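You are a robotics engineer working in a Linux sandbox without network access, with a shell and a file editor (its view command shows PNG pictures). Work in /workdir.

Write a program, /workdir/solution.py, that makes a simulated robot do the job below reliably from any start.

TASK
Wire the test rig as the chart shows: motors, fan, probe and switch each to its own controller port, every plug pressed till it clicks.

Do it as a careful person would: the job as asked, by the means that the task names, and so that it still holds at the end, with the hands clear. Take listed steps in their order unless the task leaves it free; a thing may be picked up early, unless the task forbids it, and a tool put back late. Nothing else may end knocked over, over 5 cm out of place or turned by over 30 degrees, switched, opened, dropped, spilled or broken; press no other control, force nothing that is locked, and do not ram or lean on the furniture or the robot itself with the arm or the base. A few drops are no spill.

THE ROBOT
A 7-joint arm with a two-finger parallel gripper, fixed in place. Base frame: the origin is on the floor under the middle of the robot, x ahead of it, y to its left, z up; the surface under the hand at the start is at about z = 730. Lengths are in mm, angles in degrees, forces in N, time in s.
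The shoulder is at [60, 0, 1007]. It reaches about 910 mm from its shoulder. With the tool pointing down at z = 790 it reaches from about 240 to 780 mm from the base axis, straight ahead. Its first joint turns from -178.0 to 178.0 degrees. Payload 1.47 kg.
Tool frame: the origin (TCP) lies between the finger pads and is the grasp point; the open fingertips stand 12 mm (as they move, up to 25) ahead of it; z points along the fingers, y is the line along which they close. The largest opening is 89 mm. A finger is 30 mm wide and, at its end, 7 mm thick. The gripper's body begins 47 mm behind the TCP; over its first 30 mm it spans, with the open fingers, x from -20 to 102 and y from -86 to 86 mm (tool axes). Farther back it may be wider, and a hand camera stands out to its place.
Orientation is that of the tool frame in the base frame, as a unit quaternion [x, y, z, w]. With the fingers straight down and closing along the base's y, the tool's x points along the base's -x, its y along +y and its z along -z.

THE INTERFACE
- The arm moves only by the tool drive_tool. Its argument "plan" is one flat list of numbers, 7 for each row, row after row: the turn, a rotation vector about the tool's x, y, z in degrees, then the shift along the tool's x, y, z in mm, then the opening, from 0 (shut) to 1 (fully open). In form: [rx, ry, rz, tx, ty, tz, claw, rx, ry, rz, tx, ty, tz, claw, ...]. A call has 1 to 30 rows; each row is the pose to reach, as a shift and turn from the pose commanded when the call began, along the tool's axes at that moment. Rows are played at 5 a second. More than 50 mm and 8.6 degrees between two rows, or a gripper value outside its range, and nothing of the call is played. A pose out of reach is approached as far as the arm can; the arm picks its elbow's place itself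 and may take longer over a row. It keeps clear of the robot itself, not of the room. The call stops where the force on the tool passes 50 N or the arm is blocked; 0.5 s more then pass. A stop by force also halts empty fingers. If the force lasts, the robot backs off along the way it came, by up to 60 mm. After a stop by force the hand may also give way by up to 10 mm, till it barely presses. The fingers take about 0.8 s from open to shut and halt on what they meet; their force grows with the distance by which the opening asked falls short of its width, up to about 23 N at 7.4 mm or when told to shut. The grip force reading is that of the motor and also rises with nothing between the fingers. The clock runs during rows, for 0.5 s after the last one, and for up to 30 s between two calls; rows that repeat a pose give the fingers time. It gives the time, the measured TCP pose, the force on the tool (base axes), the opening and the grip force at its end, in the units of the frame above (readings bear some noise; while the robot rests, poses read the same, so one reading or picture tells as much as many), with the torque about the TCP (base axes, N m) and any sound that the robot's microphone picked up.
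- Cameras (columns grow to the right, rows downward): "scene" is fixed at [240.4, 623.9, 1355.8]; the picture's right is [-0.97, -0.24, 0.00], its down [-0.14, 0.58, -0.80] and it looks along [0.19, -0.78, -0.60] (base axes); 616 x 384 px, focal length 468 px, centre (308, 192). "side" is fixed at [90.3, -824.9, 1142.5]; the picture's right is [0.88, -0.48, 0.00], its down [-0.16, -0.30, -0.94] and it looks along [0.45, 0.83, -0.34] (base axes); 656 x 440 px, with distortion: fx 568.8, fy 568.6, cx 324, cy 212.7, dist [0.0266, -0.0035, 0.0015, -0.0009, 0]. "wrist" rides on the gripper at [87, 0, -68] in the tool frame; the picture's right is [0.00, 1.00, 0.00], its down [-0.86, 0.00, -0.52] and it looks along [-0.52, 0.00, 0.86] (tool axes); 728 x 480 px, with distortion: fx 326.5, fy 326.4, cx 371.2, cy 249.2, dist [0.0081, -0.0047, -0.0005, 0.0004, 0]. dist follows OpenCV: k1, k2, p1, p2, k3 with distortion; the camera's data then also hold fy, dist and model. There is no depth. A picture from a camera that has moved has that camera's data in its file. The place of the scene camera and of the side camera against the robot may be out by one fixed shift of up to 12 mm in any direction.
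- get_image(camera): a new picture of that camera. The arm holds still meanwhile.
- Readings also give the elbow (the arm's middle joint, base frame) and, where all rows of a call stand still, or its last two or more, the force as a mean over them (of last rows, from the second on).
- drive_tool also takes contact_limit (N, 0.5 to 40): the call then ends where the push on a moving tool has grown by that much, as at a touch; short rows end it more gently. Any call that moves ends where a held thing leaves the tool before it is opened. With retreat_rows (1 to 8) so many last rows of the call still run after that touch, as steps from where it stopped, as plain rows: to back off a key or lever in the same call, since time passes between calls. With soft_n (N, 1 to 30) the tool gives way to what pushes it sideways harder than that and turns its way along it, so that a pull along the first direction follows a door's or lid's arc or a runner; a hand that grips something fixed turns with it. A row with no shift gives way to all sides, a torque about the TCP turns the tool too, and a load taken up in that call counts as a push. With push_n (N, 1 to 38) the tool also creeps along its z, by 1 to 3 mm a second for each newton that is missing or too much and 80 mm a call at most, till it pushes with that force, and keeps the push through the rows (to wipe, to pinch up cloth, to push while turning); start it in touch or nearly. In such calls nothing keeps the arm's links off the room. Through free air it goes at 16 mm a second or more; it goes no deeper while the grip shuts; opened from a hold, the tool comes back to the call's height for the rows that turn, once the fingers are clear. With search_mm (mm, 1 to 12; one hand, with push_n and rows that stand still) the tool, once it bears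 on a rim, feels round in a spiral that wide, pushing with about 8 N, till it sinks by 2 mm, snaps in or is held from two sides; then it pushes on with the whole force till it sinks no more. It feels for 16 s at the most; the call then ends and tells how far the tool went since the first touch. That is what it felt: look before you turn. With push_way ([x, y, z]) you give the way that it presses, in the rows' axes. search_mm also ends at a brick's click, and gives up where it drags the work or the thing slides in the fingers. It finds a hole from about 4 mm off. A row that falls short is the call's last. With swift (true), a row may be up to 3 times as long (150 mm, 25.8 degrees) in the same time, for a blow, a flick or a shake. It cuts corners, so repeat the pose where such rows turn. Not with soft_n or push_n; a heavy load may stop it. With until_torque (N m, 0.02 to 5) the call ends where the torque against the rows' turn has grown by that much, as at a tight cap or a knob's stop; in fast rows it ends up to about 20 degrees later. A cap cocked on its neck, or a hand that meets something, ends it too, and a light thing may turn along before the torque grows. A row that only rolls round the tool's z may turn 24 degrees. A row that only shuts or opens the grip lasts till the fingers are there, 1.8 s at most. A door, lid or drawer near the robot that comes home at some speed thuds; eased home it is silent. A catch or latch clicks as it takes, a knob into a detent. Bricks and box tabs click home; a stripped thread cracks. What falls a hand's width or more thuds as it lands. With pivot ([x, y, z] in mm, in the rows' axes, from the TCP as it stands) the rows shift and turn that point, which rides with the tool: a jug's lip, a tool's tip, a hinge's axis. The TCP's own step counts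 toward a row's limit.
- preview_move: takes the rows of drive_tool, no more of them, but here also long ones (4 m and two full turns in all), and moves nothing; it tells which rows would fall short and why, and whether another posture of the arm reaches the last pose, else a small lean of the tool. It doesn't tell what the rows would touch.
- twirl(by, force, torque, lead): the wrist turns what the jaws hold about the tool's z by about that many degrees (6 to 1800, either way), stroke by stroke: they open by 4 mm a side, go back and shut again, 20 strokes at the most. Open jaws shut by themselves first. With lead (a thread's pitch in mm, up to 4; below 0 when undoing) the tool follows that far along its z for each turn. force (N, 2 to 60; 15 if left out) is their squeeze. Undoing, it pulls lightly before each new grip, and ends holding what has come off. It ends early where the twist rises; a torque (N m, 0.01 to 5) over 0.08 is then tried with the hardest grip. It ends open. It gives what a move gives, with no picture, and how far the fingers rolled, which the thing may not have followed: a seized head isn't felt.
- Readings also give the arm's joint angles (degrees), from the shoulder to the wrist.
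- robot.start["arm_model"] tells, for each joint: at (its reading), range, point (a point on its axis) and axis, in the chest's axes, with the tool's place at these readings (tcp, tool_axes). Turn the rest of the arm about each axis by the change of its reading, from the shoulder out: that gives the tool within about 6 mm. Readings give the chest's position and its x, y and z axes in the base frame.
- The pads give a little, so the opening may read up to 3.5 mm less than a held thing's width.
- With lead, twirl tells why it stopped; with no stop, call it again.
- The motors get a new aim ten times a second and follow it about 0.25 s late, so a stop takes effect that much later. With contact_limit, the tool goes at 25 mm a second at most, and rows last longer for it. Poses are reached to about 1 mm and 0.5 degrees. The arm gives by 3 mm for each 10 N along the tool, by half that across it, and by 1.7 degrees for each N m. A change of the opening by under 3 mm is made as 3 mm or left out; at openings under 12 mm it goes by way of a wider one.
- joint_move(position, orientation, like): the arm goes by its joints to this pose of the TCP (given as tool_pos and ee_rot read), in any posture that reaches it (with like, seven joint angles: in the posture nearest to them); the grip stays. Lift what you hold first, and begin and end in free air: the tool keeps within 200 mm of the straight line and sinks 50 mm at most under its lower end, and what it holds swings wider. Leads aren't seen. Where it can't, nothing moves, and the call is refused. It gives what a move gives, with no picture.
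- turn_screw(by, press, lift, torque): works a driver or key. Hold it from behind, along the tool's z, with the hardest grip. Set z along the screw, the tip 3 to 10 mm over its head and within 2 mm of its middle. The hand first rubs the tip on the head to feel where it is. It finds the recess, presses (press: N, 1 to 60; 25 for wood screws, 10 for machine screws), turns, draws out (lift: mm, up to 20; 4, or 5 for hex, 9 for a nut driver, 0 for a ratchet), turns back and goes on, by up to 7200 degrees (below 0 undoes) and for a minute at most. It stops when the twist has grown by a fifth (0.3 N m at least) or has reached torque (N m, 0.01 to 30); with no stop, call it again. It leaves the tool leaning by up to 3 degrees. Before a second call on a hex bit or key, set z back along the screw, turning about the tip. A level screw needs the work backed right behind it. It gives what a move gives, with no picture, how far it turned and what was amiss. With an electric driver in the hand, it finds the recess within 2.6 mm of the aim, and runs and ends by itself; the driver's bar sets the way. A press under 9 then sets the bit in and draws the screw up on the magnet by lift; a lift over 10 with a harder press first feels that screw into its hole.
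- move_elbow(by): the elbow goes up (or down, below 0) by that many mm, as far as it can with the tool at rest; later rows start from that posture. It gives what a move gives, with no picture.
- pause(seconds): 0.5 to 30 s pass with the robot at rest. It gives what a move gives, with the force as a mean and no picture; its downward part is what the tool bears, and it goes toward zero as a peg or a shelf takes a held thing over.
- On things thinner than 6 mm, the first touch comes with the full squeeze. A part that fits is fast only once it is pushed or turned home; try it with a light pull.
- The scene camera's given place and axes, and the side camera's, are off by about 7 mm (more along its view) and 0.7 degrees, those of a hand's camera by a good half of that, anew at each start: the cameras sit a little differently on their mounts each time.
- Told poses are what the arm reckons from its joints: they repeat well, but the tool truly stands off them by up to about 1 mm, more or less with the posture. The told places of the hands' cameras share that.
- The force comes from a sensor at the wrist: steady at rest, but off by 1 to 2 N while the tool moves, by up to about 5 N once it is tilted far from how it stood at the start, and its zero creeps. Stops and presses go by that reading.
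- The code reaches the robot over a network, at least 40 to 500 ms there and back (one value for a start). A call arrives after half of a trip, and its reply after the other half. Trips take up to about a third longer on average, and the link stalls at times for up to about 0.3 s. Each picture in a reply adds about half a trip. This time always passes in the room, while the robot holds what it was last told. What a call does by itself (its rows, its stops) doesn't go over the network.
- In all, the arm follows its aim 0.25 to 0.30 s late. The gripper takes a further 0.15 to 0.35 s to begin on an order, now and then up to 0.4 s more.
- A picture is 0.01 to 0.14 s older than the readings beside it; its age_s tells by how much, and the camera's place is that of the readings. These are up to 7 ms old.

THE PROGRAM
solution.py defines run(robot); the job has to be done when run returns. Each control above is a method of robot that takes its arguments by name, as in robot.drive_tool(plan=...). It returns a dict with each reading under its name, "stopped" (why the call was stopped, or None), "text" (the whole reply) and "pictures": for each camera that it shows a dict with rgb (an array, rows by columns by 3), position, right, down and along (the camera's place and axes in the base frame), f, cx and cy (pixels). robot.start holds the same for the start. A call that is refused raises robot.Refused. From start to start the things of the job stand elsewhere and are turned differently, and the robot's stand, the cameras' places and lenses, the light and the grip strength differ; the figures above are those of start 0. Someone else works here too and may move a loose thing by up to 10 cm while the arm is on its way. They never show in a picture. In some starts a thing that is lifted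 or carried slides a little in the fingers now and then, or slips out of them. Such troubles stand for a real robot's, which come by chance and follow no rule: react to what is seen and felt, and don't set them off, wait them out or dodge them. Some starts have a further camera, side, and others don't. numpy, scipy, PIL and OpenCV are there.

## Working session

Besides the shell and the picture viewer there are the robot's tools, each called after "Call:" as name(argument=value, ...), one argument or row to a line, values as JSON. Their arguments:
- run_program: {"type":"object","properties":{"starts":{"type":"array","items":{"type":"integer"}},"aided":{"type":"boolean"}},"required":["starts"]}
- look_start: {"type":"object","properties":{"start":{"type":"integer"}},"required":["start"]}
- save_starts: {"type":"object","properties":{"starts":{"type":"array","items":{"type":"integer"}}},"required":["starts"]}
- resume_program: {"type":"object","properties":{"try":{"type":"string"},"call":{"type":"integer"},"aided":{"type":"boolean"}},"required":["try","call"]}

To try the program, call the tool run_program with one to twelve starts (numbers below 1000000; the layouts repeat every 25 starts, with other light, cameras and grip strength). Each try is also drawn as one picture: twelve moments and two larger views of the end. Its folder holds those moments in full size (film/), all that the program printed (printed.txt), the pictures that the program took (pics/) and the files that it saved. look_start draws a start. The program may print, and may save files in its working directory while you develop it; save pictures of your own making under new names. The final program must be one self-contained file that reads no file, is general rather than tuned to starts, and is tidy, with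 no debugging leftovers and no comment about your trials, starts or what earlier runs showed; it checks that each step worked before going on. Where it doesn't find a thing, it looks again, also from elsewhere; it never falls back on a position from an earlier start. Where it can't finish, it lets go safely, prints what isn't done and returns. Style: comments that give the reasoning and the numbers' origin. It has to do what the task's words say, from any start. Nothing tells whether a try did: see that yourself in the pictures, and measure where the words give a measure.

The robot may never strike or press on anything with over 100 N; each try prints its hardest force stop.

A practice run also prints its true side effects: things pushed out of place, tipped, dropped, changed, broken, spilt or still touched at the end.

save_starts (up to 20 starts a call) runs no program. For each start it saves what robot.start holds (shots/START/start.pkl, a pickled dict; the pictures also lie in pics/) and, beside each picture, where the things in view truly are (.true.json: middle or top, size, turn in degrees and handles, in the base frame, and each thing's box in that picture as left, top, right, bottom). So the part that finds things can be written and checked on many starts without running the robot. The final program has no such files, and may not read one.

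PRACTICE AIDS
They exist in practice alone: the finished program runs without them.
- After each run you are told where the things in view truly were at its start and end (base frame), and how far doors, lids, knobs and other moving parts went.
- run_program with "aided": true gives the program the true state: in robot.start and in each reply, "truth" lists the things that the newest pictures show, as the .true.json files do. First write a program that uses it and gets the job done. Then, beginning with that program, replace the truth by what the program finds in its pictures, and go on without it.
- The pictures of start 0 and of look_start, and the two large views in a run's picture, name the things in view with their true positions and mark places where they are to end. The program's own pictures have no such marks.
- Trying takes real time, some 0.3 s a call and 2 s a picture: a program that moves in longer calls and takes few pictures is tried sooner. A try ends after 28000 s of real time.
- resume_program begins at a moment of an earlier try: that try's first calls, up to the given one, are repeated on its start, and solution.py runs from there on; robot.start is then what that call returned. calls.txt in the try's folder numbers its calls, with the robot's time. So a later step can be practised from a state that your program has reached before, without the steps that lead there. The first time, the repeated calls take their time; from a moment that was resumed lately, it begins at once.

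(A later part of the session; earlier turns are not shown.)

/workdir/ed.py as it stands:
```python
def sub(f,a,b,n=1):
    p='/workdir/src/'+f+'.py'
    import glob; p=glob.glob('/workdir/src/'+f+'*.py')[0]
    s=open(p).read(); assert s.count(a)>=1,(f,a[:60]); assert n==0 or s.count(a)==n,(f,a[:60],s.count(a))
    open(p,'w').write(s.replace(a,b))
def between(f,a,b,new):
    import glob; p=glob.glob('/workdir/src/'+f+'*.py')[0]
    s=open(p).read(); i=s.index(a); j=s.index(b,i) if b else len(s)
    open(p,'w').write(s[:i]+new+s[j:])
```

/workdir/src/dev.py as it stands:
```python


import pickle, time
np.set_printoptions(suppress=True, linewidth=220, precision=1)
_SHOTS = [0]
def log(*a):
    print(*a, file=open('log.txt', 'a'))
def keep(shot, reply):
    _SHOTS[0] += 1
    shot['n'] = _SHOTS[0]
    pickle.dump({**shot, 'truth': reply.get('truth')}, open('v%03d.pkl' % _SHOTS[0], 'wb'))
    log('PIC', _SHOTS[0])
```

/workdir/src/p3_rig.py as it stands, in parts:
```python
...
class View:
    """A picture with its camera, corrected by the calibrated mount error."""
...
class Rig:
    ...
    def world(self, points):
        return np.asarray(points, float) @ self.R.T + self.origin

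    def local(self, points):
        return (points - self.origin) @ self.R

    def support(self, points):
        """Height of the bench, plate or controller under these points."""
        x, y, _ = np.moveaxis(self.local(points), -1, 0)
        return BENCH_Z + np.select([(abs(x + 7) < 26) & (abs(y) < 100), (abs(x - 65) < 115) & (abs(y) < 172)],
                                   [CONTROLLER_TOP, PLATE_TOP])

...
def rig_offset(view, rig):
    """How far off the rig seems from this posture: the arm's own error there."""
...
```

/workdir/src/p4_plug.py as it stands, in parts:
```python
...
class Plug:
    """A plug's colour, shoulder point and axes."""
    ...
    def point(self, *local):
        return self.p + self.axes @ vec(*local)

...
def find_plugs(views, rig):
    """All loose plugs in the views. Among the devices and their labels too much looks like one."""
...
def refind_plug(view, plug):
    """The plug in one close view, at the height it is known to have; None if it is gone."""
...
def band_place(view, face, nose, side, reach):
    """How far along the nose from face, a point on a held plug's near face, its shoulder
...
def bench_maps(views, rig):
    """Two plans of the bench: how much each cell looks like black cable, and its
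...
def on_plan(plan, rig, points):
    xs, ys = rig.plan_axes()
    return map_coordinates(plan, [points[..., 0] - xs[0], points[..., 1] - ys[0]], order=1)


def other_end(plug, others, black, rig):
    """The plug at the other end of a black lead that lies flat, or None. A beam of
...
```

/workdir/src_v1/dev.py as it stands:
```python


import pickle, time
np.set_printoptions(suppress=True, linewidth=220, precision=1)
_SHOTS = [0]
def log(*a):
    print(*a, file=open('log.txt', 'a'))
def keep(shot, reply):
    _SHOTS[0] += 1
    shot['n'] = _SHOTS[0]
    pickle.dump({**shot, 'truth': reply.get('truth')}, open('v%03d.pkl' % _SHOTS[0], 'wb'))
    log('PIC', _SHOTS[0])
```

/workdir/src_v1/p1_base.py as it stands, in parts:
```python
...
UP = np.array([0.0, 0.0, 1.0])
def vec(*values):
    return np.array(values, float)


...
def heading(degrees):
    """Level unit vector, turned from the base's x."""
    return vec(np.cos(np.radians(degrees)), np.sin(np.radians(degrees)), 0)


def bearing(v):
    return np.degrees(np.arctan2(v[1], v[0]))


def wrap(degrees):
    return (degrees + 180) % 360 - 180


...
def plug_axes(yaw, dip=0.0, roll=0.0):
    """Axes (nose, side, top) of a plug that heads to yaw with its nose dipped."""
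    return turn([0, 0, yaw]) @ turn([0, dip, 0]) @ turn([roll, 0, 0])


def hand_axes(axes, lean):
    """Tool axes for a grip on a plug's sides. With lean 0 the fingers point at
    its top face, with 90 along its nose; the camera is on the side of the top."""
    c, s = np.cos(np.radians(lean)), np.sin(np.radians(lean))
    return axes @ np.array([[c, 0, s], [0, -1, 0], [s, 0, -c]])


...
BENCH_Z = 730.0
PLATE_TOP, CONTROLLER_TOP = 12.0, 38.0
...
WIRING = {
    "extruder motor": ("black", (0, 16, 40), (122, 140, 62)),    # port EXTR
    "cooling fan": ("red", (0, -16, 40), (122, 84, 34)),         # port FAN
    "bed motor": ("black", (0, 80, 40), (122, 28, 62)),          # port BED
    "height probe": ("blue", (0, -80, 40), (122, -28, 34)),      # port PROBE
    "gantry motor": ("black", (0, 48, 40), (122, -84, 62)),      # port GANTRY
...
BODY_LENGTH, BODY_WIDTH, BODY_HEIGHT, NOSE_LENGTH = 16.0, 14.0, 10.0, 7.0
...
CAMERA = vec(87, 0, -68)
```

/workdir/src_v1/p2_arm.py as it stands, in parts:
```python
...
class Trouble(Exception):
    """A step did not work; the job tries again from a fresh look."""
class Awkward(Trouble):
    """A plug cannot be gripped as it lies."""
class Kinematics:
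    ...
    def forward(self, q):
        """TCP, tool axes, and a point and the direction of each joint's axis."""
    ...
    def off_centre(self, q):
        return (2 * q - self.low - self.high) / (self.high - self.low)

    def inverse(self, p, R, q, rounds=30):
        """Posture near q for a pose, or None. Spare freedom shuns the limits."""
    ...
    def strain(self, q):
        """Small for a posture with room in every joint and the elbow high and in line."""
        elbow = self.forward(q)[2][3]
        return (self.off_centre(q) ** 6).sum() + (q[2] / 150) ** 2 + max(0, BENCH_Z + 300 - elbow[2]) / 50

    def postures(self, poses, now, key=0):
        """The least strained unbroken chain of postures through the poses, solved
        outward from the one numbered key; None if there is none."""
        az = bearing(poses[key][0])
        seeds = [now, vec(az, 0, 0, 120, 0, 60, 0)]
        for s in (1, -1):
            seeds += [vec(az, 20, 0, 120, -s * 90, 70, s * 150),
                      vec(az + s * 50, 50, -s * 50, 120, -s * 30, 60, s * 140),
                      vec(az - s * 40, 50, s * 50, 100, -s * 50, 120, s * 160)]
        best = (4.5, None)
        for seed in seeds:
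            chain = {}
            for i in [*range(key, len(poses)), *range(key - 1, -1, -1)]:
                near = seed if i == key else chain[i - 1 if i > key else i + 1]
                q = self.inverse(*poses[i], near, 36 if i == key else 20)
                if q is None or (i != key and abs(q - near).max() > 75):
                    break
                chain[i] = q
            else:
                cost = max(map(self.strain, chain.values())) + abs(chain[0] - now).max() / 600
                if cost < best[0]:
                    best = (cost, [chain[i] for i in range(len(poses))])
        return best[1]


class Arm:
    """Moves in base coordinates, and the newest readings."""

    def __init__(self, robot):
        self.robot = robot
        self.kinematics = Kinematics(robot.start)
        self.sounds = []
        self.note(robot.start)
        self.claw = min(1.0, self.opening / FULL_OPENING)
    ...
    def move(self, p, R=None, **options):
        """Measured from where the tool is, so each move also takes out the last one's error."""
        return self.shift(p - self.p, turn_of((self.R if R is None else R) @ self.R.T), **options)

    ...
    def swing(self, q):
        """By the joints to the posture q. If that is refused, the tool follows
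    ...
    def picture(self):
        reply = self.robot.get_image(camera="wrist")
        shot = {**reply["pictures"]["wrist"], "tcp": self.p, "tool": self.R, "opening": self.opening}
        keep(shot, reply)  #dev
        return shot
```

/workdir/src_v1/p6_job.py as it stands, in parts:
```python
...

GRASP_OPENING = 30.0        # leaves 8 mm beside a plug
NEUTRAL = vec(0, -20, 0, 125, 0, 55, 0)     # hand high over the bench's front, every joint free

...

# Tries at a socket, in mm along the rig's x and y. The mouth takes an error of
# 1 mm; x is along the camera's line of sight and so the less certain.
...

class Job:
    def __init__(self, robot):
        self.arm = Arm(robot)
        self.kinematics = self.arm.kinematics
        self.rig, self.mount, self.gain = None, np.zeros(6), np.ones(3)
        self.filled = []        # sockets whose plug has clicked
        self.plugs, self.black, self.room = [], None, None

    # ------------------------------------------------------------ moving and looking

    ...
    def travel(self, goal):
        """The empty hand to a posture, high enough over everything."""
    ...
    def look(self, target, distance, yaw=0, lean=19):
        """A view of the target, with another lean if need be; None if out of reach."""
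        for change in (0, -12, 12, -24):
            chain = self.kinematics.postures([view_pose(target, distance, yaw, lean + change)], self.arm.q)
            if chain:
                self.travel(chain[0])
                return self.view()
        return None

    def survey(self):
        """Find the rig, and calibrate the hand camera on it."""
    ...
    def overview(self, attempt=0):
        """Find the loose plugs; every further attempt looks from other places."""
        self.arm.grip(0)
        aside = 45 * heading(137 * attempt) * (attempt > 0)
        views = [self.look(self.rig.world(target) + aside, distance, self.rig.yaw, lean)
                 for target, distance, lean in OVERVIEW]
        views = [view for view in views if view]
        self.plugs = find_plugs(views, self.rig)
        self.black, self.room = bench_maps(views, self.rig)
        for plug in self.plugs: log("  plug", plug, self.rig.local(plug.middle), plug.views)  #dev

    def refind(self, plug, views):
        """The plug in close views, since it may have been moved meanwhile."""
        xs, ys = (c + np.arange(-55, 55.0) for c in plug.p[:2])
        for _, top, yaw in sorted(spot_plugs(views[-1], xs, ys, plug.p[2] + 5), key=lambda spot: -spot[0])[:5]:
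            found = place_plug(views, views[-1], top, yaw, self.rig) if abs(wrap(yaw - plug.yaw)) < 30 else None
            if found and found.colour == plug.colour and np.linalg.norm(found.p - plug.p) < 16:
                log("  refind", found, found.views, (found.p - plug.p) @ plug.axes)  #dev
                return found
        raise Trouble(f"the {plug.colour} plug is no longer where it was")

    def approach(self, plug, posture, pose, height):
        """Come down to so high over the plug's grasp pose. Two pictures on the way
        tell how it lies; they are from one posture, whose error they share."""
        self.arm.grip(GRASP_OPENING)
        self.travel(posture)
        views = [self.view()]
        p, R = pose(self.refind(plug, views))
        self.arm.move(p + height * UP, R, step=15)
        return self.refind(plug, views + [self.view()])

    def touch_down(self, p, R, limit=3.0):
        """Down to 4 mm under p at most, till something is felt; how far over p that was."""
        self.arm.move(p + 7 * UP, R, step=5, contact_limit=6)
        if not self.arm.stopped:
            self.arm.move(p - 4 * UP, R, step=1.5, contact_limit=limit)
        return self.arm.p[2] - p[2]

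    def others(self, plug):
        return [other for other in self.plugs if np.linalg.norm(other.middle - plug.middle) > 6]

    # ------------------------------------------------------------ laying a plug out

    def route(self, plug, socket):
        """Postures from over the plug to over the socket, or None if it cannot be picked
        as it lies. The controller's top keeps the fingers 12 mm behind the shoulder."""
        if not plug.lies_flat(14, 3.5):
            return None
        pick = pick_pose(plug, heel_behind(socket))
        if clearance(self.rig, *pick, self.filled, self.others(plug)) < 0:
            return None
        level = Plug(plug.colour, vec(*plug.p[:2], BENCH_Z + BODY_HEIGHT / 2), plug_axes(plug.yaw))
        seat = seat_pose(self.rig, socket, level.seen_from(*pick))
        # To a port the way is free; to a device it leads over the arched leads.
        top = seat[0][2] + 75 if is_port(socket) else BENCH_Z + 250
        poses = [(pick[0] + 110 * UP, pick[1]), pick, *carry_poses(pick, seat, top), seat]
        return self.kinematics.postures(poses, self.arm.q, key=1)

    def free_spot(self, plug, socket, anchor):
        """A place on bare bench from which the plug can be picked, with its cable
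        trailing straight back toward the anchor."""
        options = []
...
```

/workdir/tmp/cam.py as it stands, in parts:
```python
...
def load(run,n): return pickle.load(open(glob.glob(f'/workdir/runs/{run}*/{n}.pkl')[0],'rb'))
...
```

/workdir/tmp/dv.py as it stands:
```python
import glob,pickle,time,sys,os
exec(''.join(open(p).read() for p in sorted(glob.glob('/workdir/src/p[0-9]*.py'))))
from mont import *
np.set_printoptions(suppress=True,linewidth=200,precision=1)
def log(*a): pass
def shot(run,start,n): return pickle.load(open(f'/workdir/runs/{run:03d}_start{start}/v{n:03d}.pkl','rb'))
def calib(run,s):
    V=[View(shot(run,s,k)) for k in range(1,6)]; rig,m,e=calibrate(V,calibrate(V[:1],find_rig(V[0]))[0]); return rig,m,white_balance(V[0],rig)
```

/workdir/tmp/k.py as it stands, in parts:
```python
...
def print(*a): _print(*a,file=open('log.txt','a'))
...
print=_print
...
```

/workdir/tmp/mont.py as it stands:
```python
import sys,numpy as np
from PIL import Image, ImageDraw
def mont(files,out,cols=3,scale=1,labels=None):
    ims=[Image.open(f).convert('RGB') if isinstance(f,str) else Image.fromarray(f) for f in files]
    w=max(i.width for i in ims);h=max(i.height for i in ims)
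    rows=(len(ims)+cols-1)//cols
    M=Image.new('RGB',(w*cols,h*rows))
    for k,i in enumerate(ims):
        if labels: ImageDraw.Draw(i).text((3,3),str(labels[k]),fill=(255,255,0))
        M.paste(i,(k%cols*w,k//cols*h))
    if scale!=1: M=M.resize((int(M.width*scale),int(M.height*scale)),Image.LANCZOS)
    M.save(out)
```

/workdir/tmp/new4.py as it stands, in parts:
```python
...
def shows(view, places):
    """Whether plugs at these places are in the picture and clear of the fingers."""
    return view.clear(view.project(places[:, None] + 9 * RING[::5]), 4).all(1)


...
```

```bash
cd /workdir && cat > src/p5_room.py <<'E'


# ---------------------------------------------------------------- room for the hand

def block(xs, ys, zs):
    """Points through a box, at most 12 mm apart."""
    spans = [np.linspace(a, b, int(np.ceil((b - a) / 12)) + 1) for a, b in (xs, ys, zs)]
    return np.stack(np.meshgrid(*spans), -1).reshape(-1, 3)


# The hand without its fingers, measured in the room cameras' pictures.
HAND = np.vstack([
    block((-20, 20), (-65, 65), (-93, -47)),        # linkage and body
    block((-59, -36), (-18, 18), (-135, -93)),      # box under the hand
    block((78, 113), (-14, 14), (-90, -64)),        # camera
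    block((-42, 42), (-42, 42), (-260, -136))])     # wrist
FINGER = block((-15, 15), (0, 8), (-47, 25))
GRASP_OPENING = 30.0        # leaves 8 mm beside a plug


def clearance(rig, p, R, standing=(), lying=(), opening=GRASP_OPENING):
    """Least gap between the hand and the things beside or under it. standing are
    the sockets that hold a plug, lying are loose plugs."""
    finger = FINGER + vec(0, opening / 2, 0)
    x, y, z = rig.local(p + np.vstack([HAND, finger, finger * vec(1, -1, 1)]) @ R.T).T
    # Boxes: x from, x to, y from, y to, top.
    boxes = [(-50, 180, -172, 172, PLATE_TOP), (-33, 19, -118, 118, CONTROLLER_TOP), (104, 180, -162, 162, 32),
             (-400, 400, 345, 900, 45), (-400, 400, -900, -470, 45)]     # other people's things
    boxes += [(104, 165, sy - 21, sy + 21, 54) for _, _, (_, sy, sz) in WIRING.values() if sz > 54]     # motors
    boxes += [(sx - 5, sx + 5, sy - 7, sy + 7, sz + 22) for sx, sy, sz in standing]
    boxes += [(m[0] - 8, m[0] + 8, m[1] - 8, m[1] + 8, m[2] + 5) for m in (rig.local(q.point(-5, 0, 0)) for q in lying)]
    floor = np.zeros(len(x))
    for x0, x1, y0, y1, top in boxes:
        over = (x > x0 - 3) & (x < x1 + 3) & (y > y0 - 3) & (y < y1 + 3)
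        floor[over] = np.maximum(floor[over], top)
    # The chart leans back from a foot 200 mm behind the ports; askew, its ends come nearer.
    chart = 200 - 0.2 * np.minimum(abs(y), 280) + 0.35 * z - x
    return min((z - floor).min(), np.where((abs(y) < 290) & (z < 330), chart, np.inf).min())


def headroom(rig, p, R):
    """Margin for quick moves: 50 mm from anything solid. The leads arch up to 220 mm
    over the rig, but they yield, so that counts less."""
    x, y, z = rig.local(p + np.vstack([HAND[::3], FINGER]) @ R.T).T
    return min((z - 220 * ((x > -50) & (abs(y) < 200))).min() / 3, clearance(rig, p, R) - 50)


def view_pose(target, distance, yaw, lean):
    """Tool pose that shows the target in the middle of the part of the picture which
    the fingers leave free. With lean 19 the camera is right above it."""
    R = hand_axes(plug_axes(yaw), lean)
    return target - R @ (CAMERA + distance * vec(-np.sin(np.radians(19)), 0, np.cos(np.radians(19)))), R


# A plug lies flat but goes in nose down, so one grip has to serve both. The hand
# leans 62 degrees when it picks, which lets the box under it clear the rig's plate,
# and then stands 28 degrees from upright, which keeps the camera off the rig.
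LEAN = 62.0
HEEL = vec(-15, 0, 25)      # the finger's corner that is lowest at the pick
HEEL_GAP = 0.6              # between that corner and the bench as the fingers shut
GRIP_AXES = hand_axes(np.eye(3), LEAN).T        # a held plug's nose, side and top in the tool's frame


def is_port(socket):
    return socket[0] == 0


def heel_range(socket):
    """How far behind a plug's shoulder the heels may be: least, best, most. The fingers'
    other corner is 14 mm further ahead and must stay off the controller, whose rims stand
    2 mm high; the devices' sockets stand free. The body ends 16 mm behind the shoulder."""
    return (12.6, 13.5, 14.6) if is_port(socket) else (9.3, 11.5, 14.0)


class Grip:
    """How a plug sits in the fingers."""

    def __init__(self, behind, on_side):
        self.behind, self.on_side = behind, on_side
        self.width, self.height = (BODY_HEIGHT, BODY_WIDTH) if on_side else (BODY_WIDTH, BODY_HEIGHT)
        self.shoulder = HEEL + GRIP_AXES @ vec(behind, 0, self.height / 2 - HEEL_GAP)

    def measured(self, view, reach):
        """The grip that the view shows, within reach mm of this one; None if no plug shows."""
        p, R = view.picture["tcp"], view.picture["tool"]
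        nose, side, top = (R @ GRIP_AXES).T
        shift = band_place(view, p + R @ self.shoulder + top * self.height / 2, nose, side, reach)
        return None if shift is None else Grip(self.behind + shift, self.on_side)

    def facings(self):
        """Where the camera may be from the socket, in degrees from the rig's x: the mouths
        are long in y, and toward the chart there is no room."""
        return (90, -90) if self.on_side else (180,)

    def seat_pose(self, rig, socket, facing):
        R = plug_axes(rig.yaw + facing, 90) @ GRIP_AXES.T
        return rig.world(socket) - R @ self.shoulder, R


def pick_pose(rig, plug, behind):
    """The fingers' heels just off the ground, so far behind the plug's shoulder."""
    R = hand_axes(plug_axes(plug.yaw), LEAN)
    heel = plug.p - behind * heading(plug.yaw)
    return vec(heel[0], heel[1], rig.support(plug.middle) + HEEL_GAP) - R @ HEEL, R


def top_pose(rig, plug, flip):
    """A grip from straight above. The fingertips stay 4 mm off the ground, so that
    other cables pass under them."""
    tips = max(rig.support(plug.middle) + 3.8, plug.middle[2] - 6)
    return vec(*plug.middle[:2], tips + HEEL[2]), hand_axes(plug_axes(plug.yaw + flip), 0)


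def carry_poses(pick, seat, top):
    """From over the pick to over the seat at the height top: nose down, then about. The
    plug draws near before it rises far, since its lead may be fast at the other end."""
    start, yaw = pick[0] + 45 * UP, bearing(pick[1][:, 2])
    about = wrap(bearing(seat[1][:, 0]) - yaw)
    turns = max(2, int(np.ceil(abs(about) / 50)))
    steps = [(0, 0, 0, 0), (0.12, 0.25, 45, 0), (0.28, 0.5, 90, 0)]
    steps += [(0.28 + 0.72 * k / turns, min(1, 0.5 + k / turns), 90, about * k / turns) for k in range(1, turns + 1)]
    return [(vec(*(start + (seat[0] - start) * along)[:2], start[2] + (top - start[2]) * up),
             hand_axes(plug_axes(yaw + turned, dip), LEAN)) for along, up, dip, turned in steps]
E
python - <<'E'
from ed import *
sub('p2','''        return (self.off_centre(q) ** 6).sum() + (q[2] / 150) ** 2 + max(0, BENCH_Z + 300 - elbow[2]) / 50''',
'''        # The robot refuses joint moves that end with the elbow far back on the left.
        back = max(0, -25 - q[1]) / 15 * (q[2] > 10)
        return (self.off_centre(q) ** 6).sum() + (q[2] / 150) ** 2 + max(0, BENCH_Z + 300 - elbow[2]) / 50 + back''')
between('p2','    def postures(','class Arm','''    def follow(self, poses, q):
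        """The unbroken chain of postures that leads on from q through the poses, or None."""
        chain = [q]
        for pose in poses:
            q = self.inverse(*pose, chain[-1], 20)
            if q is None or abs(q - chain[-1]).max() > 75:
                return None
            chain.append(q)
        return chain[1:]

    def postures(self, poses, now, key=0):
        """The least strained chain of postures through the poses, solved outward
        from the one numbered key, and its cost; None and infinity if there is none."""
        az = bearing(poses[key][0])
        seeds = [now, vec(az, 0, 0, 120, 0, 60, 0)]
        for s in (1, -1):
            seeds += [vec(az, 20, 0, 120, -s * 90, 70, s * 150),
                      vec(az + s * 50, 50, -s * 50, 120, -s * 30, 60, s * 140),
                      vec(az - s * 40, 50, s * 50, 100, -s * 50, 120, s * 160)]
        best, tried = (None, np.inf), []
        for seed in seeds:
            q = self.inverse(*poses[key], seed, 36)
            if q is None or any(abs(q - other).max() < 12 for other in tried):
                continue
            tried.append(q)
            after = self.follow(poses[key + 1:], q)
            before = None if after is None else self.follow(poses[:key][::-1], q)
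            if before is not None:
                chain = before[::-1] + [q] + after
                cost = max(map(self.strain, chain)) + abs(chain[0] - now).max() / 600
                if cost < min(best[1], 4.5):
                    best = (chain, cost)
        return best


''')
sub('p6','''GRASP_OPENING = 30.0        # leaves 8 mm beside a plug
''','')
sub('p6','''self.arm.q)
            if chain:
                self.travel(chain[0])''','''self.arm.q)[0]
            if chain:
                self.travel(chain[0])''')
between('p6','# Tries at a socket','class Job','''# Tries at a socket, in mm toward the camera and across. The mouth takes an error of
# 1 mm; along the camera's line of sight the plug's place is the less certain.
PECKS = [(0, 0), (-1.5, 0), (1.5, 0), (-3, 0), (0, 1.3), (0, -1.3), (3, 0), (-4.5, 0),
         (-1.5, 1.3), (-1.5, -1.3), (1.5, 1.3), (1.5, -1.3), (4.5, 0), (-6, 0)]


''')
sub('p6','''        self.plugs, self.black, self.room = [], None, None
''','''        self.plugs, self.black, self.room = [], None, None
        self.stale = True       # whether those three need a new look
''')
sub('p6','''        self.black, self.room = bench_maps(views, self.rig)
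        for plug in self.plugs: log("  plug", plug, self.rig.local(plug.middle), plug.views)  #dev
''','''        self.black, self.room = bench_maps(views, self.rig)
        self.stale = False
        log("SEEN", "".join(sorted(plug.colour[2] for plug in self.plugs)))  #dev
        for plug in self.plugs: log("  plug", plug, self.rig.local(plug.middle), plug.views)  #dev
''')
between('p6','    def refind(',None,'''    def approach(self, plug, posture, pose, height):
        """Come down to so high over the plug's grasp pose, and return how it lies now:
        someone may have moved it, and the hand may push its cable on the way."""
        arm = self.arm
        arm.grip(GRASP_OPENING)
        self.travel(posture)
        found = refind_plug(self.view(), plug)
        if found is None:
            raise Trouble(f"the {plug.colour} plug is no longer where it was")
        p, R = pose(found)
        if not arm.move(p + 60 * UP, R, step=20) or not arm.move(p + height * UP, R, step=5, contact_limit=8):
            raise Awkward(f"something is in the hand's way over the {plug.colour} plug")
        return refind_plug(self.view(), found) or found

    def others(self, plug):
        return [other for other in self.plugs if np.linalg.norm(other.middle - plug.middle) > 6]

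    # ------------------------------------------------------------ planning

    def carries(self, pick, grip, socket):
        """For each way in which the gripped plug can enter the socket: the camera's
        side, and the poses from over the pick to the seat."""
        for facing in grip.facings():
            seat = grip.seat_pose(self.rig, socket, facing)
            if clearance(self.rig, *seat, self.filled, opening=grip.width) > -1:
                # To a port the way is free; to a device it leads over the arched leads.
                top = seat[0][2] + 75 if is_port(socket) else BENCH_Z + 240
                yield facing, [*carry_poses(pick, seat, top), seat]

    def route(self, plug, socket):
        """The posture over the plug from which it can be picked as it lies and brought
        to the socket, or None."""
        grip = Grip(heel_range(socket)[1], plug.on_side)
        pick = pick_pose(self.rig, plug, grip.behind)
        ground = self.rig.support(plug.middle)
        if abs(plug.dip) > 14 or plug.middle[2] > ground + 14 or ground > BENCH_Z + PLATE_TOP:
            return None
        if clearance(self.rig, *pick, self.filled, self.others(plug)) < 0:
            return None
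        options = [self.kinematics.postures([(pick[0] + 110 * UP, pick[1]), pick, *poses], self.arm.q, key=1)
                   for _, poses in self.carries(pick, grip, socket)]
        chain = min(options, key=lambda option: option[1], default=[None])[0]
        return chain and chain[0]

    def free_spots(self, plug, socket, port):
        """Places on bare bench from which the plug can be picked, with its cable trailing
        straight back: to the port if it is fast there, and then nearly taut."""
        anchor = self.rig.world(port) if port else plug.point(-200, 0, 0)
        options = []
        for x, y in np.mgrid[-230:-69:20, -350:276:25].reshape(2, -1).T:
            p = self.rig.world((x, y, BODY_HEIGHT / 2))
            reach = np.hypot(*(p - anchor)[:2])
            if not ((240 < reach < 315) if port else (200 < reach < 450)):
                continue
            for bend in range(-45, 46, 15):
                spot = Plug(plug.colour, p, plug_axes(bearing(p - anchor) + bend))
                room = min(on_plan(self.room, self.rig, np.array([spot.point(-5, 0, 0), spot.point(-22, 0, 0)])))
                # The wrist bends most for a plug that heads toward the robot.
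                cost = (abs(bend) / 25 + max(0, 28 - room) / 4 + 1.5 * np.cos(np.radians(spot.yaw - bearing(p))) ** 2
                        + (abs(reach - 290) / 40 if port else np.linalg.norm(p - plug.p) / 150))
                if np.linalg.norm(p - plug.p) > 30:
                    options.append((cost, len(options), spot))
        return (spot for _, _, spot in sorted(options)[:80] if self.route(spot, socket) is not None)

    # ------------------------------------------------------------ laying a plug out

    def lay_plan(self, plug, spots):
        """The first spot that the plug can be brought to from above: the spot, the side
        the camera is on, and the postures from over the plug to over the spot."""
        grasp = top_pose(self.rig, plug, 0)[0]
        lift = max(grasp[2] + 25, BENCH_Z + (100 if self.rig.local(grasp)[0] > -70 else 60))
        for spot in spots:
            about, place = wrap(spot.yaw - plug.yaw), top_pose(self.rig, spot, 0)[0]
            options = []
            for flip in (0, 180):
                stations = [(0, grasp[2] + 110), (0, grasp[2]), (0, lift), (1 / 3, lift), (2 / 3, lift), (1, lift), (1, place[2])]
                poses = [(vec(*(grasp + (place - grasp) * t)[:2], z), hand_axes(plug_axes(plug.yaw + flip + about * t), 0))
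                         for t, z in stations]
                if clearance(self.rig, *poses[1], self.filled) > -1:
                    options.append((*self.kinematics.postures(poses, self.arm.q, key=1), flip))
            chain, _, flip = min(options, key=lambda option: option[1], default=[None] * 3)
            if chain:
                return spot, flip, chain
        raise Trouble(f"found no way to lay the {plug.colour} plug out")

    def lay_out(self, plug, socket, port):
        """Take the plug from straight above and lay it where it can be picked."""
        arm = self.arm
        spot, flip, chain = self.lay_plan(plug, self.free_spots(plug, socket, port))
        log("LAY", plug, self.rig.local(plug.p), "->", round(spot.yaw), self.rig.local(spot.p), flip)  #dev
        found = self.approach(plug, chain[0], lambda found: top_pose(self.rig, found, flip), 35)
        grasp, R = top_pose(self.rig, found, flip)
        arm.move(grasp + 16 * UP, R, step=8)
        arm.move(grasp, R, step=3, contact_limit=4)
        arm.grip(0)
        if not 8 < arm.opening < 19:
            raise Trouble(f"the fingers missed the {plug.colour} plug")
        on_side = arm.opening < (BODY_WIDTH + BODY_HEIGHT) / 2
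        arm.move(vec(*grasp[:2], self.kinematics.forward(chain[2])[0][2]), step=10)
        for posture in chain[3:-1]:
            arm.swing(posture)
        place, R = self.kinematics.forward(chain[-1])[:2]
        arm.move(place + 12 * UP, R, step=10)
        arm.move(place - UP, R, step=3, contact_limit=3)
        arm.grip(GRASP_OPENING)
        arm.shift(110 * UP, step=20)
        laid = Plug(plug.colour, spot.p + 2 * on_side * UP, plug_axes(spot.yaw, 0, 90 * on_side))
        laid = refind_plug(self.view(), laid)
        self.plugs = self.others(plug) + [laid] * (laid is not None)
        self.stale = laid is None
        return laid

    # ------------------------------------------------------------ plugging in

    def pick(self, plug, socket, posture):
        """Grip the plug so that it can go into the socket."""
        arm, (least, best, most) = self.arm, heel_range(socket)
        plug = self.approach(plug, posture, lambda found: pick_pose(self.rig, found, best), 18)
        p, R = pick_pose(self.rig, plug, best)
        for _ in range(4):
            if arm.p[2] > p[2] + 8:
                arm.move(p + 6 * UP, R, step=5, contact_limit=6)
            arm.move(p - 4 * UP, R, step=1.5, contact_limit=3)
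            early = arm.p[2] - p[2]
            if early > 1.5:
                raise Awkward(f"something lies under the fingers beside the {plug.colour} plug")
            arm.shift(HEEL_GAP * UP)
            arm.grip(0)
            if min(abs(arm.opening - BODY_WIDTH), abs(arm.opening - BODY_HEIGHT)) > 1.0:
                raise Awkward(f"the fingers did not shut on the {plug.colour} plug's sides")
            grip = Grip(best, arm.opening < (BODY_WIDTH + BODY_HEIGHT) / 2).measured(self.view(), 12)
            if grip is None:
                raise Awkward(f"the {plug.colour} plug does not show between the fingers")
            log("  grip early %.1f behind %.1f open %.1f" % (early, grip.behind, arm.opening))  #dev
            if least < grip.behind < most:
                return grip
            p = vec(*arm.p[:2], p[2]) + (grip.behind - best) * heading(plug.yaw)
            arm.grip(grip.width + 10)
            arm.move(p + 2 * UP, R, step=4, hold=1)
        raise Awkward(f"got no good grip on the {plug.colour} plug")

    def aim(self, grip, socket, facing):
        """Hover over the socket and return the pose that seats the plug, from one
        picture of both, so that the arm's and the camera's errors cancel."""
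        arm = self.arm
        p, R = grip.seat_pose(self.rig, socket, facing)
        arm.move(p + 45 * UP, R, step=12)
        arm.move(p + (NOSE_LENGTH + 7) * UP, R, step=5, contact_limit=8)
        view = self.view()
        p, R = (grip.measured(view, 6) or grip).seat_pose(self.rig, socket, facing)
        return p + rig_offset(view, self.rig), R

    def press(self, p, R):
        """One try at a socket. The tool is steered back onto the line at every step,
        because the arm drifts sideways under load. True if the plug clicked."""
        arm = self.arm
        free = arm.force[2]
        for _ in range(3):
            arm.move(p + (NOSE_LENGTH + 1.8) * UP, R, hold=1)
            if np.linalg.norm((arm.p - p)[:2]) < 0.5:
                break
        rest, heard = arm.force[2], len(arm.sounds)
        log("   peck rest %.1f free %.1f" % (rest, free))  #dev
        for _ in range(14):
            arm.move(vec(*(p + 0.3 * (arm.p - p))[:2], arm.p[2] - 2), R, hold=1)
            depth, push = NOSE_LENGTH - (arm.p[2] - p[2]), arm.force[2] - rest
            log("   press", (arm.p - p)[:2], "depth %.1f push %.1f" % (depth, push), arm.sounds[heard:])  #dev
            if "snap" in arm.sounds[heard:]:
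                return True
            # The rim is stiff, while the socket lets the nose in by 1.5 mm at 8 N.
            if (push > 7 and depth < 1) or push > 26 or depth > NOSE_LENGTH + 3:
                break
        for _ in range(4):
            if arm.p[2] < p[2] + NOSE_LENGTH + 1:
                arm.move(vec(*p[:2], arm.p[2] + 5), R, step=3)
        return False

    def insert(self, grip, socket, facing):
        p, R = self.aim(grip, socket, facing)
        _, side, top = (R @ GRIP_AXES).T
        for toward, across in PECKS:
            if self.press(p + toward * top + across * side, R):
                log("SEATED", socket, facing, (toward, across), (self.arm.p - p) @ R @ GRIP_AXES)  #dev
                return True
            if self.arm.opening < 8:
                break
        return False

    def plug_in(self, plug, socket, posture):
        arm = self.arm
        grip = self.pick(plug, socket, posture)
        pick = (arm.p, arm.R)
        ways = [(facing, self.kinematics.follow(poses, arm.q)) for facing, poses in self.carries(pick, grip, socket)]
        ways = [way for way in ways if way[1]]
        if not ways:
            raise Awkward(f"the {plug.colour} plug cannot reach its socket in this grip")
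        facing, chain = min(ways, key=lambda way: max(map(self.kinematics.strain, way[1])) + abs(way[1][-1] - arm.q).max() / 200)
        arm.shift(45 * UP, step=12)
        for posture in chain[1:-1]:
            arm.swing(posture)
        if arm.opening < 8:
            raise Trouble(f"the {plug.colour} plug slipped from the fingers")
        if not self.insert(grip, socket, facing):
            self.rise(self.kinematics.forward(chain[-2])[0][2])
            if arm.opening > 8:
                for posture in chain[-2::-1]:
                    arm.swing(posture)
                arm.move(pick[0] + UP, pick[1], step=5, contact_limit=4)
            raise Awkward(f"the {plug.colour} plug did not go in")
        self.filled.append(socket)
        self.plugs = self.others(plug)
        arm.grip(grip.width + 10)
        self.rise(BENCH_Z + 250)

    def rise(self, height):
        """Up out of the cables, gently: a plug pulls out at 10 N. Where the hand has
        hooked one, it slips out from under it, first away from the camera's side."""
        arm = self.arm
        away = bearing(-arm.R[:, 0])
        for k in range(8):
            if arm.p[2] > height - 5 or arm.move(vec(*arm.p[:2], height), step=10, contact_limit=5):
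                return
            log("HOOKED", arm.p, arm.force)  #dev
            arm.shift(-5 * UP)
            arm.shift(30 * heading(away + (0, 90, -90, -90, 90, 180, 180, 0)[k]), step=10, contact_limit=5)

    def let_go(self):
        self.arm.grip(GRASP_OPENING)
        self.rise(BENCH_Z + (250 if self.rig.local(self.arm.p)[0] > -60 else 110))

    def connect(self, socket, choose, port=None):
        """Put one of the plugs that choose offers into the socket."""
        awkward, looks = [], 0
        for _ in range(ATTEMPTS):
            try:
                if self.stale:
                    self.overview(looks // 2)
                    looks += 1
                plugs = choose()
                if not plugs:
                    raise Trouble("a plug was not seen")
                for plug in plugs:
                    tried = any(np.linalg.norm(plug.p - p) < 15 for p in awkward)
                    posture = None if tried else self.route(plug, socket)
                    if posture is not None:
                        break
                else:
                    plug = self.lay_out(plugs[0], socket, port)
                    posture = plug and self.route(plug, socket)
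                if posture is not None:
                    log("PICK", plug, self.rig.local(plug.p), socket)  #dev
                    return self.plug_in(plug, socket, posture)
            except Trouble as trouble:
                log("TROUBLE", trouble)  #dev
                if isinstance(trouble, Awkward):
                    awkward.append(plug.p)
                self.stale = True
                self.let_go()
        raise Trouble("a plug could not be brought home")

    def wire(self, name):
        colour, port, socket = WIRING[name]
        rest = []

        def of_colour():
            return [plug for plug in self.plugs if plug.colour == colour]

        def first_end():
            plugs = of_colour()
            if colour == "black" and len(plugs) > 2:
                pairs = [(plug, other_end(plug, plugs, self.black, self.rig)) for plug in plugs]
                pairs = sorted([pair for pair in pairs if pair[1]], key=lambda pair: self.rig.local(pair[0].p + pair[1].p - self.rig.origin)[0])
                if not pairs:
                    return []
                rest[:] = [plug for plug in plugs if plug not in pairs[0]]
                plugs = list(pairs[0])
            # The end farther from the port goes first, so the other one is dragged least.
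            return sorted(plugs, key=lambda plug: -np.linalg.norm(plug.p - self.rig.world(port)))

        def second_end():
            plugs = of_colour()
            if rest:
                plugs = [plug for plug in plugs if all(np.linalg.norm(plug.p - other.p) > 12 for other in rest)]
                if len(plugs) > 1:
                    plugs = [plug for plug in plugs if not other_end(plug, of_colour(), self.black, self.rig)]
            return plugs if len(plugs) == 1 else []

        self.connect(port, first_end)
        self.stale = True
        self.connect(socket, second_end, port)


# Along the row of ports, so that one side of each port is still free. The probe and
# the fan come before the ports in front of them, over which the camera has to hang.
ORDER = ["height probe", "end switch", "cooling fan", "extruder motor", "gantry motor", "bed motor"]
ATTEMPTS = 8


def run(robot):
    job = Job(robot)
    undone = []
    job.survey()
    for name in ORDER:
        try:
            job.wire(name)
        except Trouble as trouble:
            undone.append(name)
            print(f"Not wired: {name}; {trouble}.")
    job.overview()
    print(len(job.filled), "".join(s[0] for s in job.arm.sounds))  #dev
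''')
E
cat > tmp/fake.py <<'E'
from dv import *
class Fake:
    class Refused(Exception): pass
    def __init__(s,n): s.start=pickle.load(open(f'/workdir/shots/{n}/start.pkl','rb'))
def job_for(run,s,last,C):
    j=Job(Fake(s%25)); j.rig,j.mount,j.gain=C[s]
    V=[View(shot(run,s,n),j.mount,j.gain) for n in range(last-4,last+1)]
    j.plugs=find_plugs(V,j.rig); j.black,j.room=bench_maps(V,j.rig); j.arm.q=NEUTRAL.copy(); return j
E
cd tmp; cat > t6.py <<'E'
from fake import *
C=pickle.load(open('cal16.pkl','rb'))
rig=C[8][0]
for name,(c,port,sock) in WIRING.items():
    print(name,[(f,round(clearance(rig,*Grip(heel_range(so)[k],side).seat_pose(rig,so,f),[],opening=Grip(0,side).width),1)) for so in (port,sock) for side in (0,1) for f in Grip(0,side).facings() for k in (1,)])
for s in (2,4,8,11):
    j=job_for(16,s,11,C); t=time.time()
    print(s,[(p.colour[2],int(j.route(p,(0,-80,40)) is not None)) for p in j.plugs],round(time.time()-t,1))
    for p in j.plugs:
        if p.colour=='black' and j.rig.local(p.p)[0]>-60:
            t=time.time()
            try:
                spot,flip,chain=j.lay_plan(p,j.free_spots(p,(0,48,40),None)); print('  ',j.rig.local(p.p),round(p.yaw),'->',j.rig.local(spot.p),round(spot.yaw),flip,round(time.time()-t,1))
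            except Trouble as e: print(e)
    p=[p for p in j.plugs if p.colour=='blue'][0]
    for name in ORDER[::2]+ORDER[5:]:
        c,port,sock=WIRING[name];t=time.time()
        spot,flip,chain=j.lay_plan(p,j.free_spots(p,sock,port)); side=Plug('blue',spot.p,plug_axes(spot.yaw,0,90))
        print('  2nd',port,j.rig.local(spot.p),round(spot.yaw),flip,j.route(side,sock) is not None,round(time.time()-t,1))
E
python t6.py
```

```text
extruder motor [(180, np.float64(1.4)), (90, np.float64(1.4)), (-90, np.float64(1.4)), (180, np.float64(10.1)), (90, np.float64(5.4)), (-90, np.float64(5.4))]
cooling fan [(180, np.float64(1.4)), (90, np.float64(1.4)), (-90, np.float64(1.4)), (180, np.float64(4.1)), (90, np.float64(-0.6)), (-90, np.float64(-0.6))]
bed motor [(180, np.float64(1.4)), (90, np.float64(1.4)), (-90, np.float64(1.4)), (180, np.float64(10.1)), (90, np.float64(5.4)), (-90, np.float64(5.4))]
height probe [(180, np.float64(1.4)), (90, np.float64(1.4)), (-90, np.float64(1.4)), (180, np.float64(4.1)), (90, np.float64(-0.6)), (-90, np.float64(-0.6))]
gantry motor [(180, np.float64(1.4)), (90, np.float64(1.4)), (-90, np.float64(1.4)), (180, np.float64(10.1)), (90, np.float64(5.4)), (-90, np.float64(5.4))]
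end switch [(180, np.float64(1.4)), (90, np.float64(1.4)), (-90, np.float64(1.4)), (180, np.float64(4.1)), (90, np.float64(-0.6)), (-90, np.float64(-0.6))]
2 [('a', 0), ('a', 1), ('d', 1), ('u', 0), ('a', 0), ('a', 0), ('a', 0), ('u', 0), ('d', 1), ('l', 1), ('a', 1), ('l', 0)] 2.2
   [  40.7 -257.1    2.6] 172 -> [-130. -350.    5.] -170 180 1.3
   [  47.  -213.5    2.3] 171 -> [ -70. -350.    5.] -146 180 1.3
   [ 66.7 208.1   4.4] 172 -> [-110.  275.    5.] 151 180 1.1
   [ 72.7 251.7   4.4] 172 -> [-110.  275.    5.] 142 0 0.8
  2nd (0, -80, 40) [-110. -350.    5.] -112 180 True 1.7
  2nd (0, -16, 40) [-130. -275.    5.] -117 180 True 1.6
  2nd (0, 48, 40) [-210.  250.    5.] 136 180 True 1.5
  2nd (0, 80, 40) [-150. -175.    5.] -121 180 True 1.7
4 [('d', 1), ('l', 1), ('a', 0), ('a', 0), ('a', 0), ('d', 0), ('a', 1), ('a', 0), ('a', 1), ('l', 1), ('u', 1), ('u', 0)] 2.4
   [ -46.2 -270.8    6.5] 179 -> [-110. -350.    5.] -164 180 1.5
   [ -46.1 -227.     6.3] 180 -> [-110. -300.    5.] -165 180 2.2
   [-35.3 226.6   3.6] 177 -> [-190.  250.    5.] 175 180 1.1
   [-33.2 270.4   4. ] 177 -> [-190.  250.    5.] -179 180 1.1
  2nd (0, -80, 40) [-150. -325.    5.] -121 0 True 1.7
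  2nd (0, -16, 40) [ -90. -300.    5.] -93 0 True 1.9
  2nd (0, 48, 40) [-210.  250.    5.] 136 180 True 1.5
  2nd (0, 80, 40) [-210.  250.    5.] 141 180 True 1.5
8 [('d', 0), ('a', 0), ('a', 0), ('d', 1), ('a', 0), ('a', 0), ('l', 1), ('u', 0), ('a', 0), ('a', 1), ('l', 1), ('u', 1)] 2.1
   [  22.4 -306.2    4.8] -175 -> [ -90. -350.    5.] -169 180 1.1
   [  18.  -262.3    4.6] -175 -> [ -70. -325.    5.] -150 180 1.1
   [ 35.5 241.    3.1] 180 -> [-150.  250.    5.] 179 180 1.0
found no way to lay the black plug out
  2nd (0, -80, 40) [ -90. -350.    5.] -123 0 True 2.5
  2nd (0, -16, 40) [-130.  250.    5.] 116 180 True 1.6
  2nd (0, 48, 40) [-170.  250.    5.] 130 180 True 1.7
  2nd (0, 80, 40) [-170.  250.    5.] 135 180 True 1.8
11 [('a', 0), ('u', 1), ('a', 0), ('a', 0), ('a', 0), ('d', 1), ('d', 1), ('l', 0), ('a', 0), ('a', 0), ('l', 0), ('u', 0)] 1.9
   [  94.  -246.7    3.3] 175 -> [ -90. -350.    5.] -167 0 0.5
   [-37.  265.9   4.8] 167 -> [-110.  250.    5.] 174 180 1.1
   [  98.1 -202.7    3.9] 174 -> [ -90. -350.    5.] -162 0 0.5
   [-47.  223.4   4.5] 167 -> [-110.  250.    5.] 164 180 1.1
  2nd (0, -80, 40) [-190. -300.    5.] -131 0 True 1.8
  2nd (0, -16, 40) [-170.  225.    5.] 125 180 True 2.2
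  2nd (0, 48, 40) [-170.  250.    5.] 130 180 True 2.0
  2nd (0, 80, 40) [-170.  250.    5.] 135 180 True 2.1
```

```bash
cd /workdir && ls && wc -l src/*.py && cat build.py && cat lg.sh
```

```text
build.py
e1.py
e2.py
e3.py
e4.py
e5.py
e6.py
e7.py
e8.py
ed.py
kin.py
lg.sh
lib0.py
pics
runs
shots
solution.py
src
src_v1
start0
tmp
x.py
   12 src/dev.py
   82 src/p1_base.py
  159 src/p2_arm.py
  252 src/p3_rig.py
  294 src/p4_plug.py
  123 src/p5_room.py
  424 src/p6_job.py
 1346 total
import sys,re,glob
# usage: build.py final | build.py [extra.py ...]
parts=sorted(glob.glob('/workdir/src/p[0-9]*.py'))
src=[open(p).read() for p in parts]
if sys.argv[1:]==['final']:
    s=''.join(l for l in ''.join(src).splitlines(True) if not l.rstrip().endswith('#dev'))
else:
    s=src[0]+open('/workdir/src/dev.py').read()+''.join(src[1:])+''.join('\n\n'+open(f).read() for f in sys.argv[1:])
open('/workdir/solution.py','w').write(s)
compile(s,'solution.py','exec');print(len(s.splitlines()),'lines')
#!/bin/bash
# usage: lg.sh RUN [pattern] : brief log of every start of a run
for d in /workdir/runs/$1_start*; do echo "== $(basename $d)"; grep -E "${2:-^(rig|LAY|PICK|SEATED|TROUBLE|refused|travel . -[0-9][0-9]|  grip)}" $d/log.txt | uniq | cut -c1-${3:-150} | head -${4:-40}; done
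```

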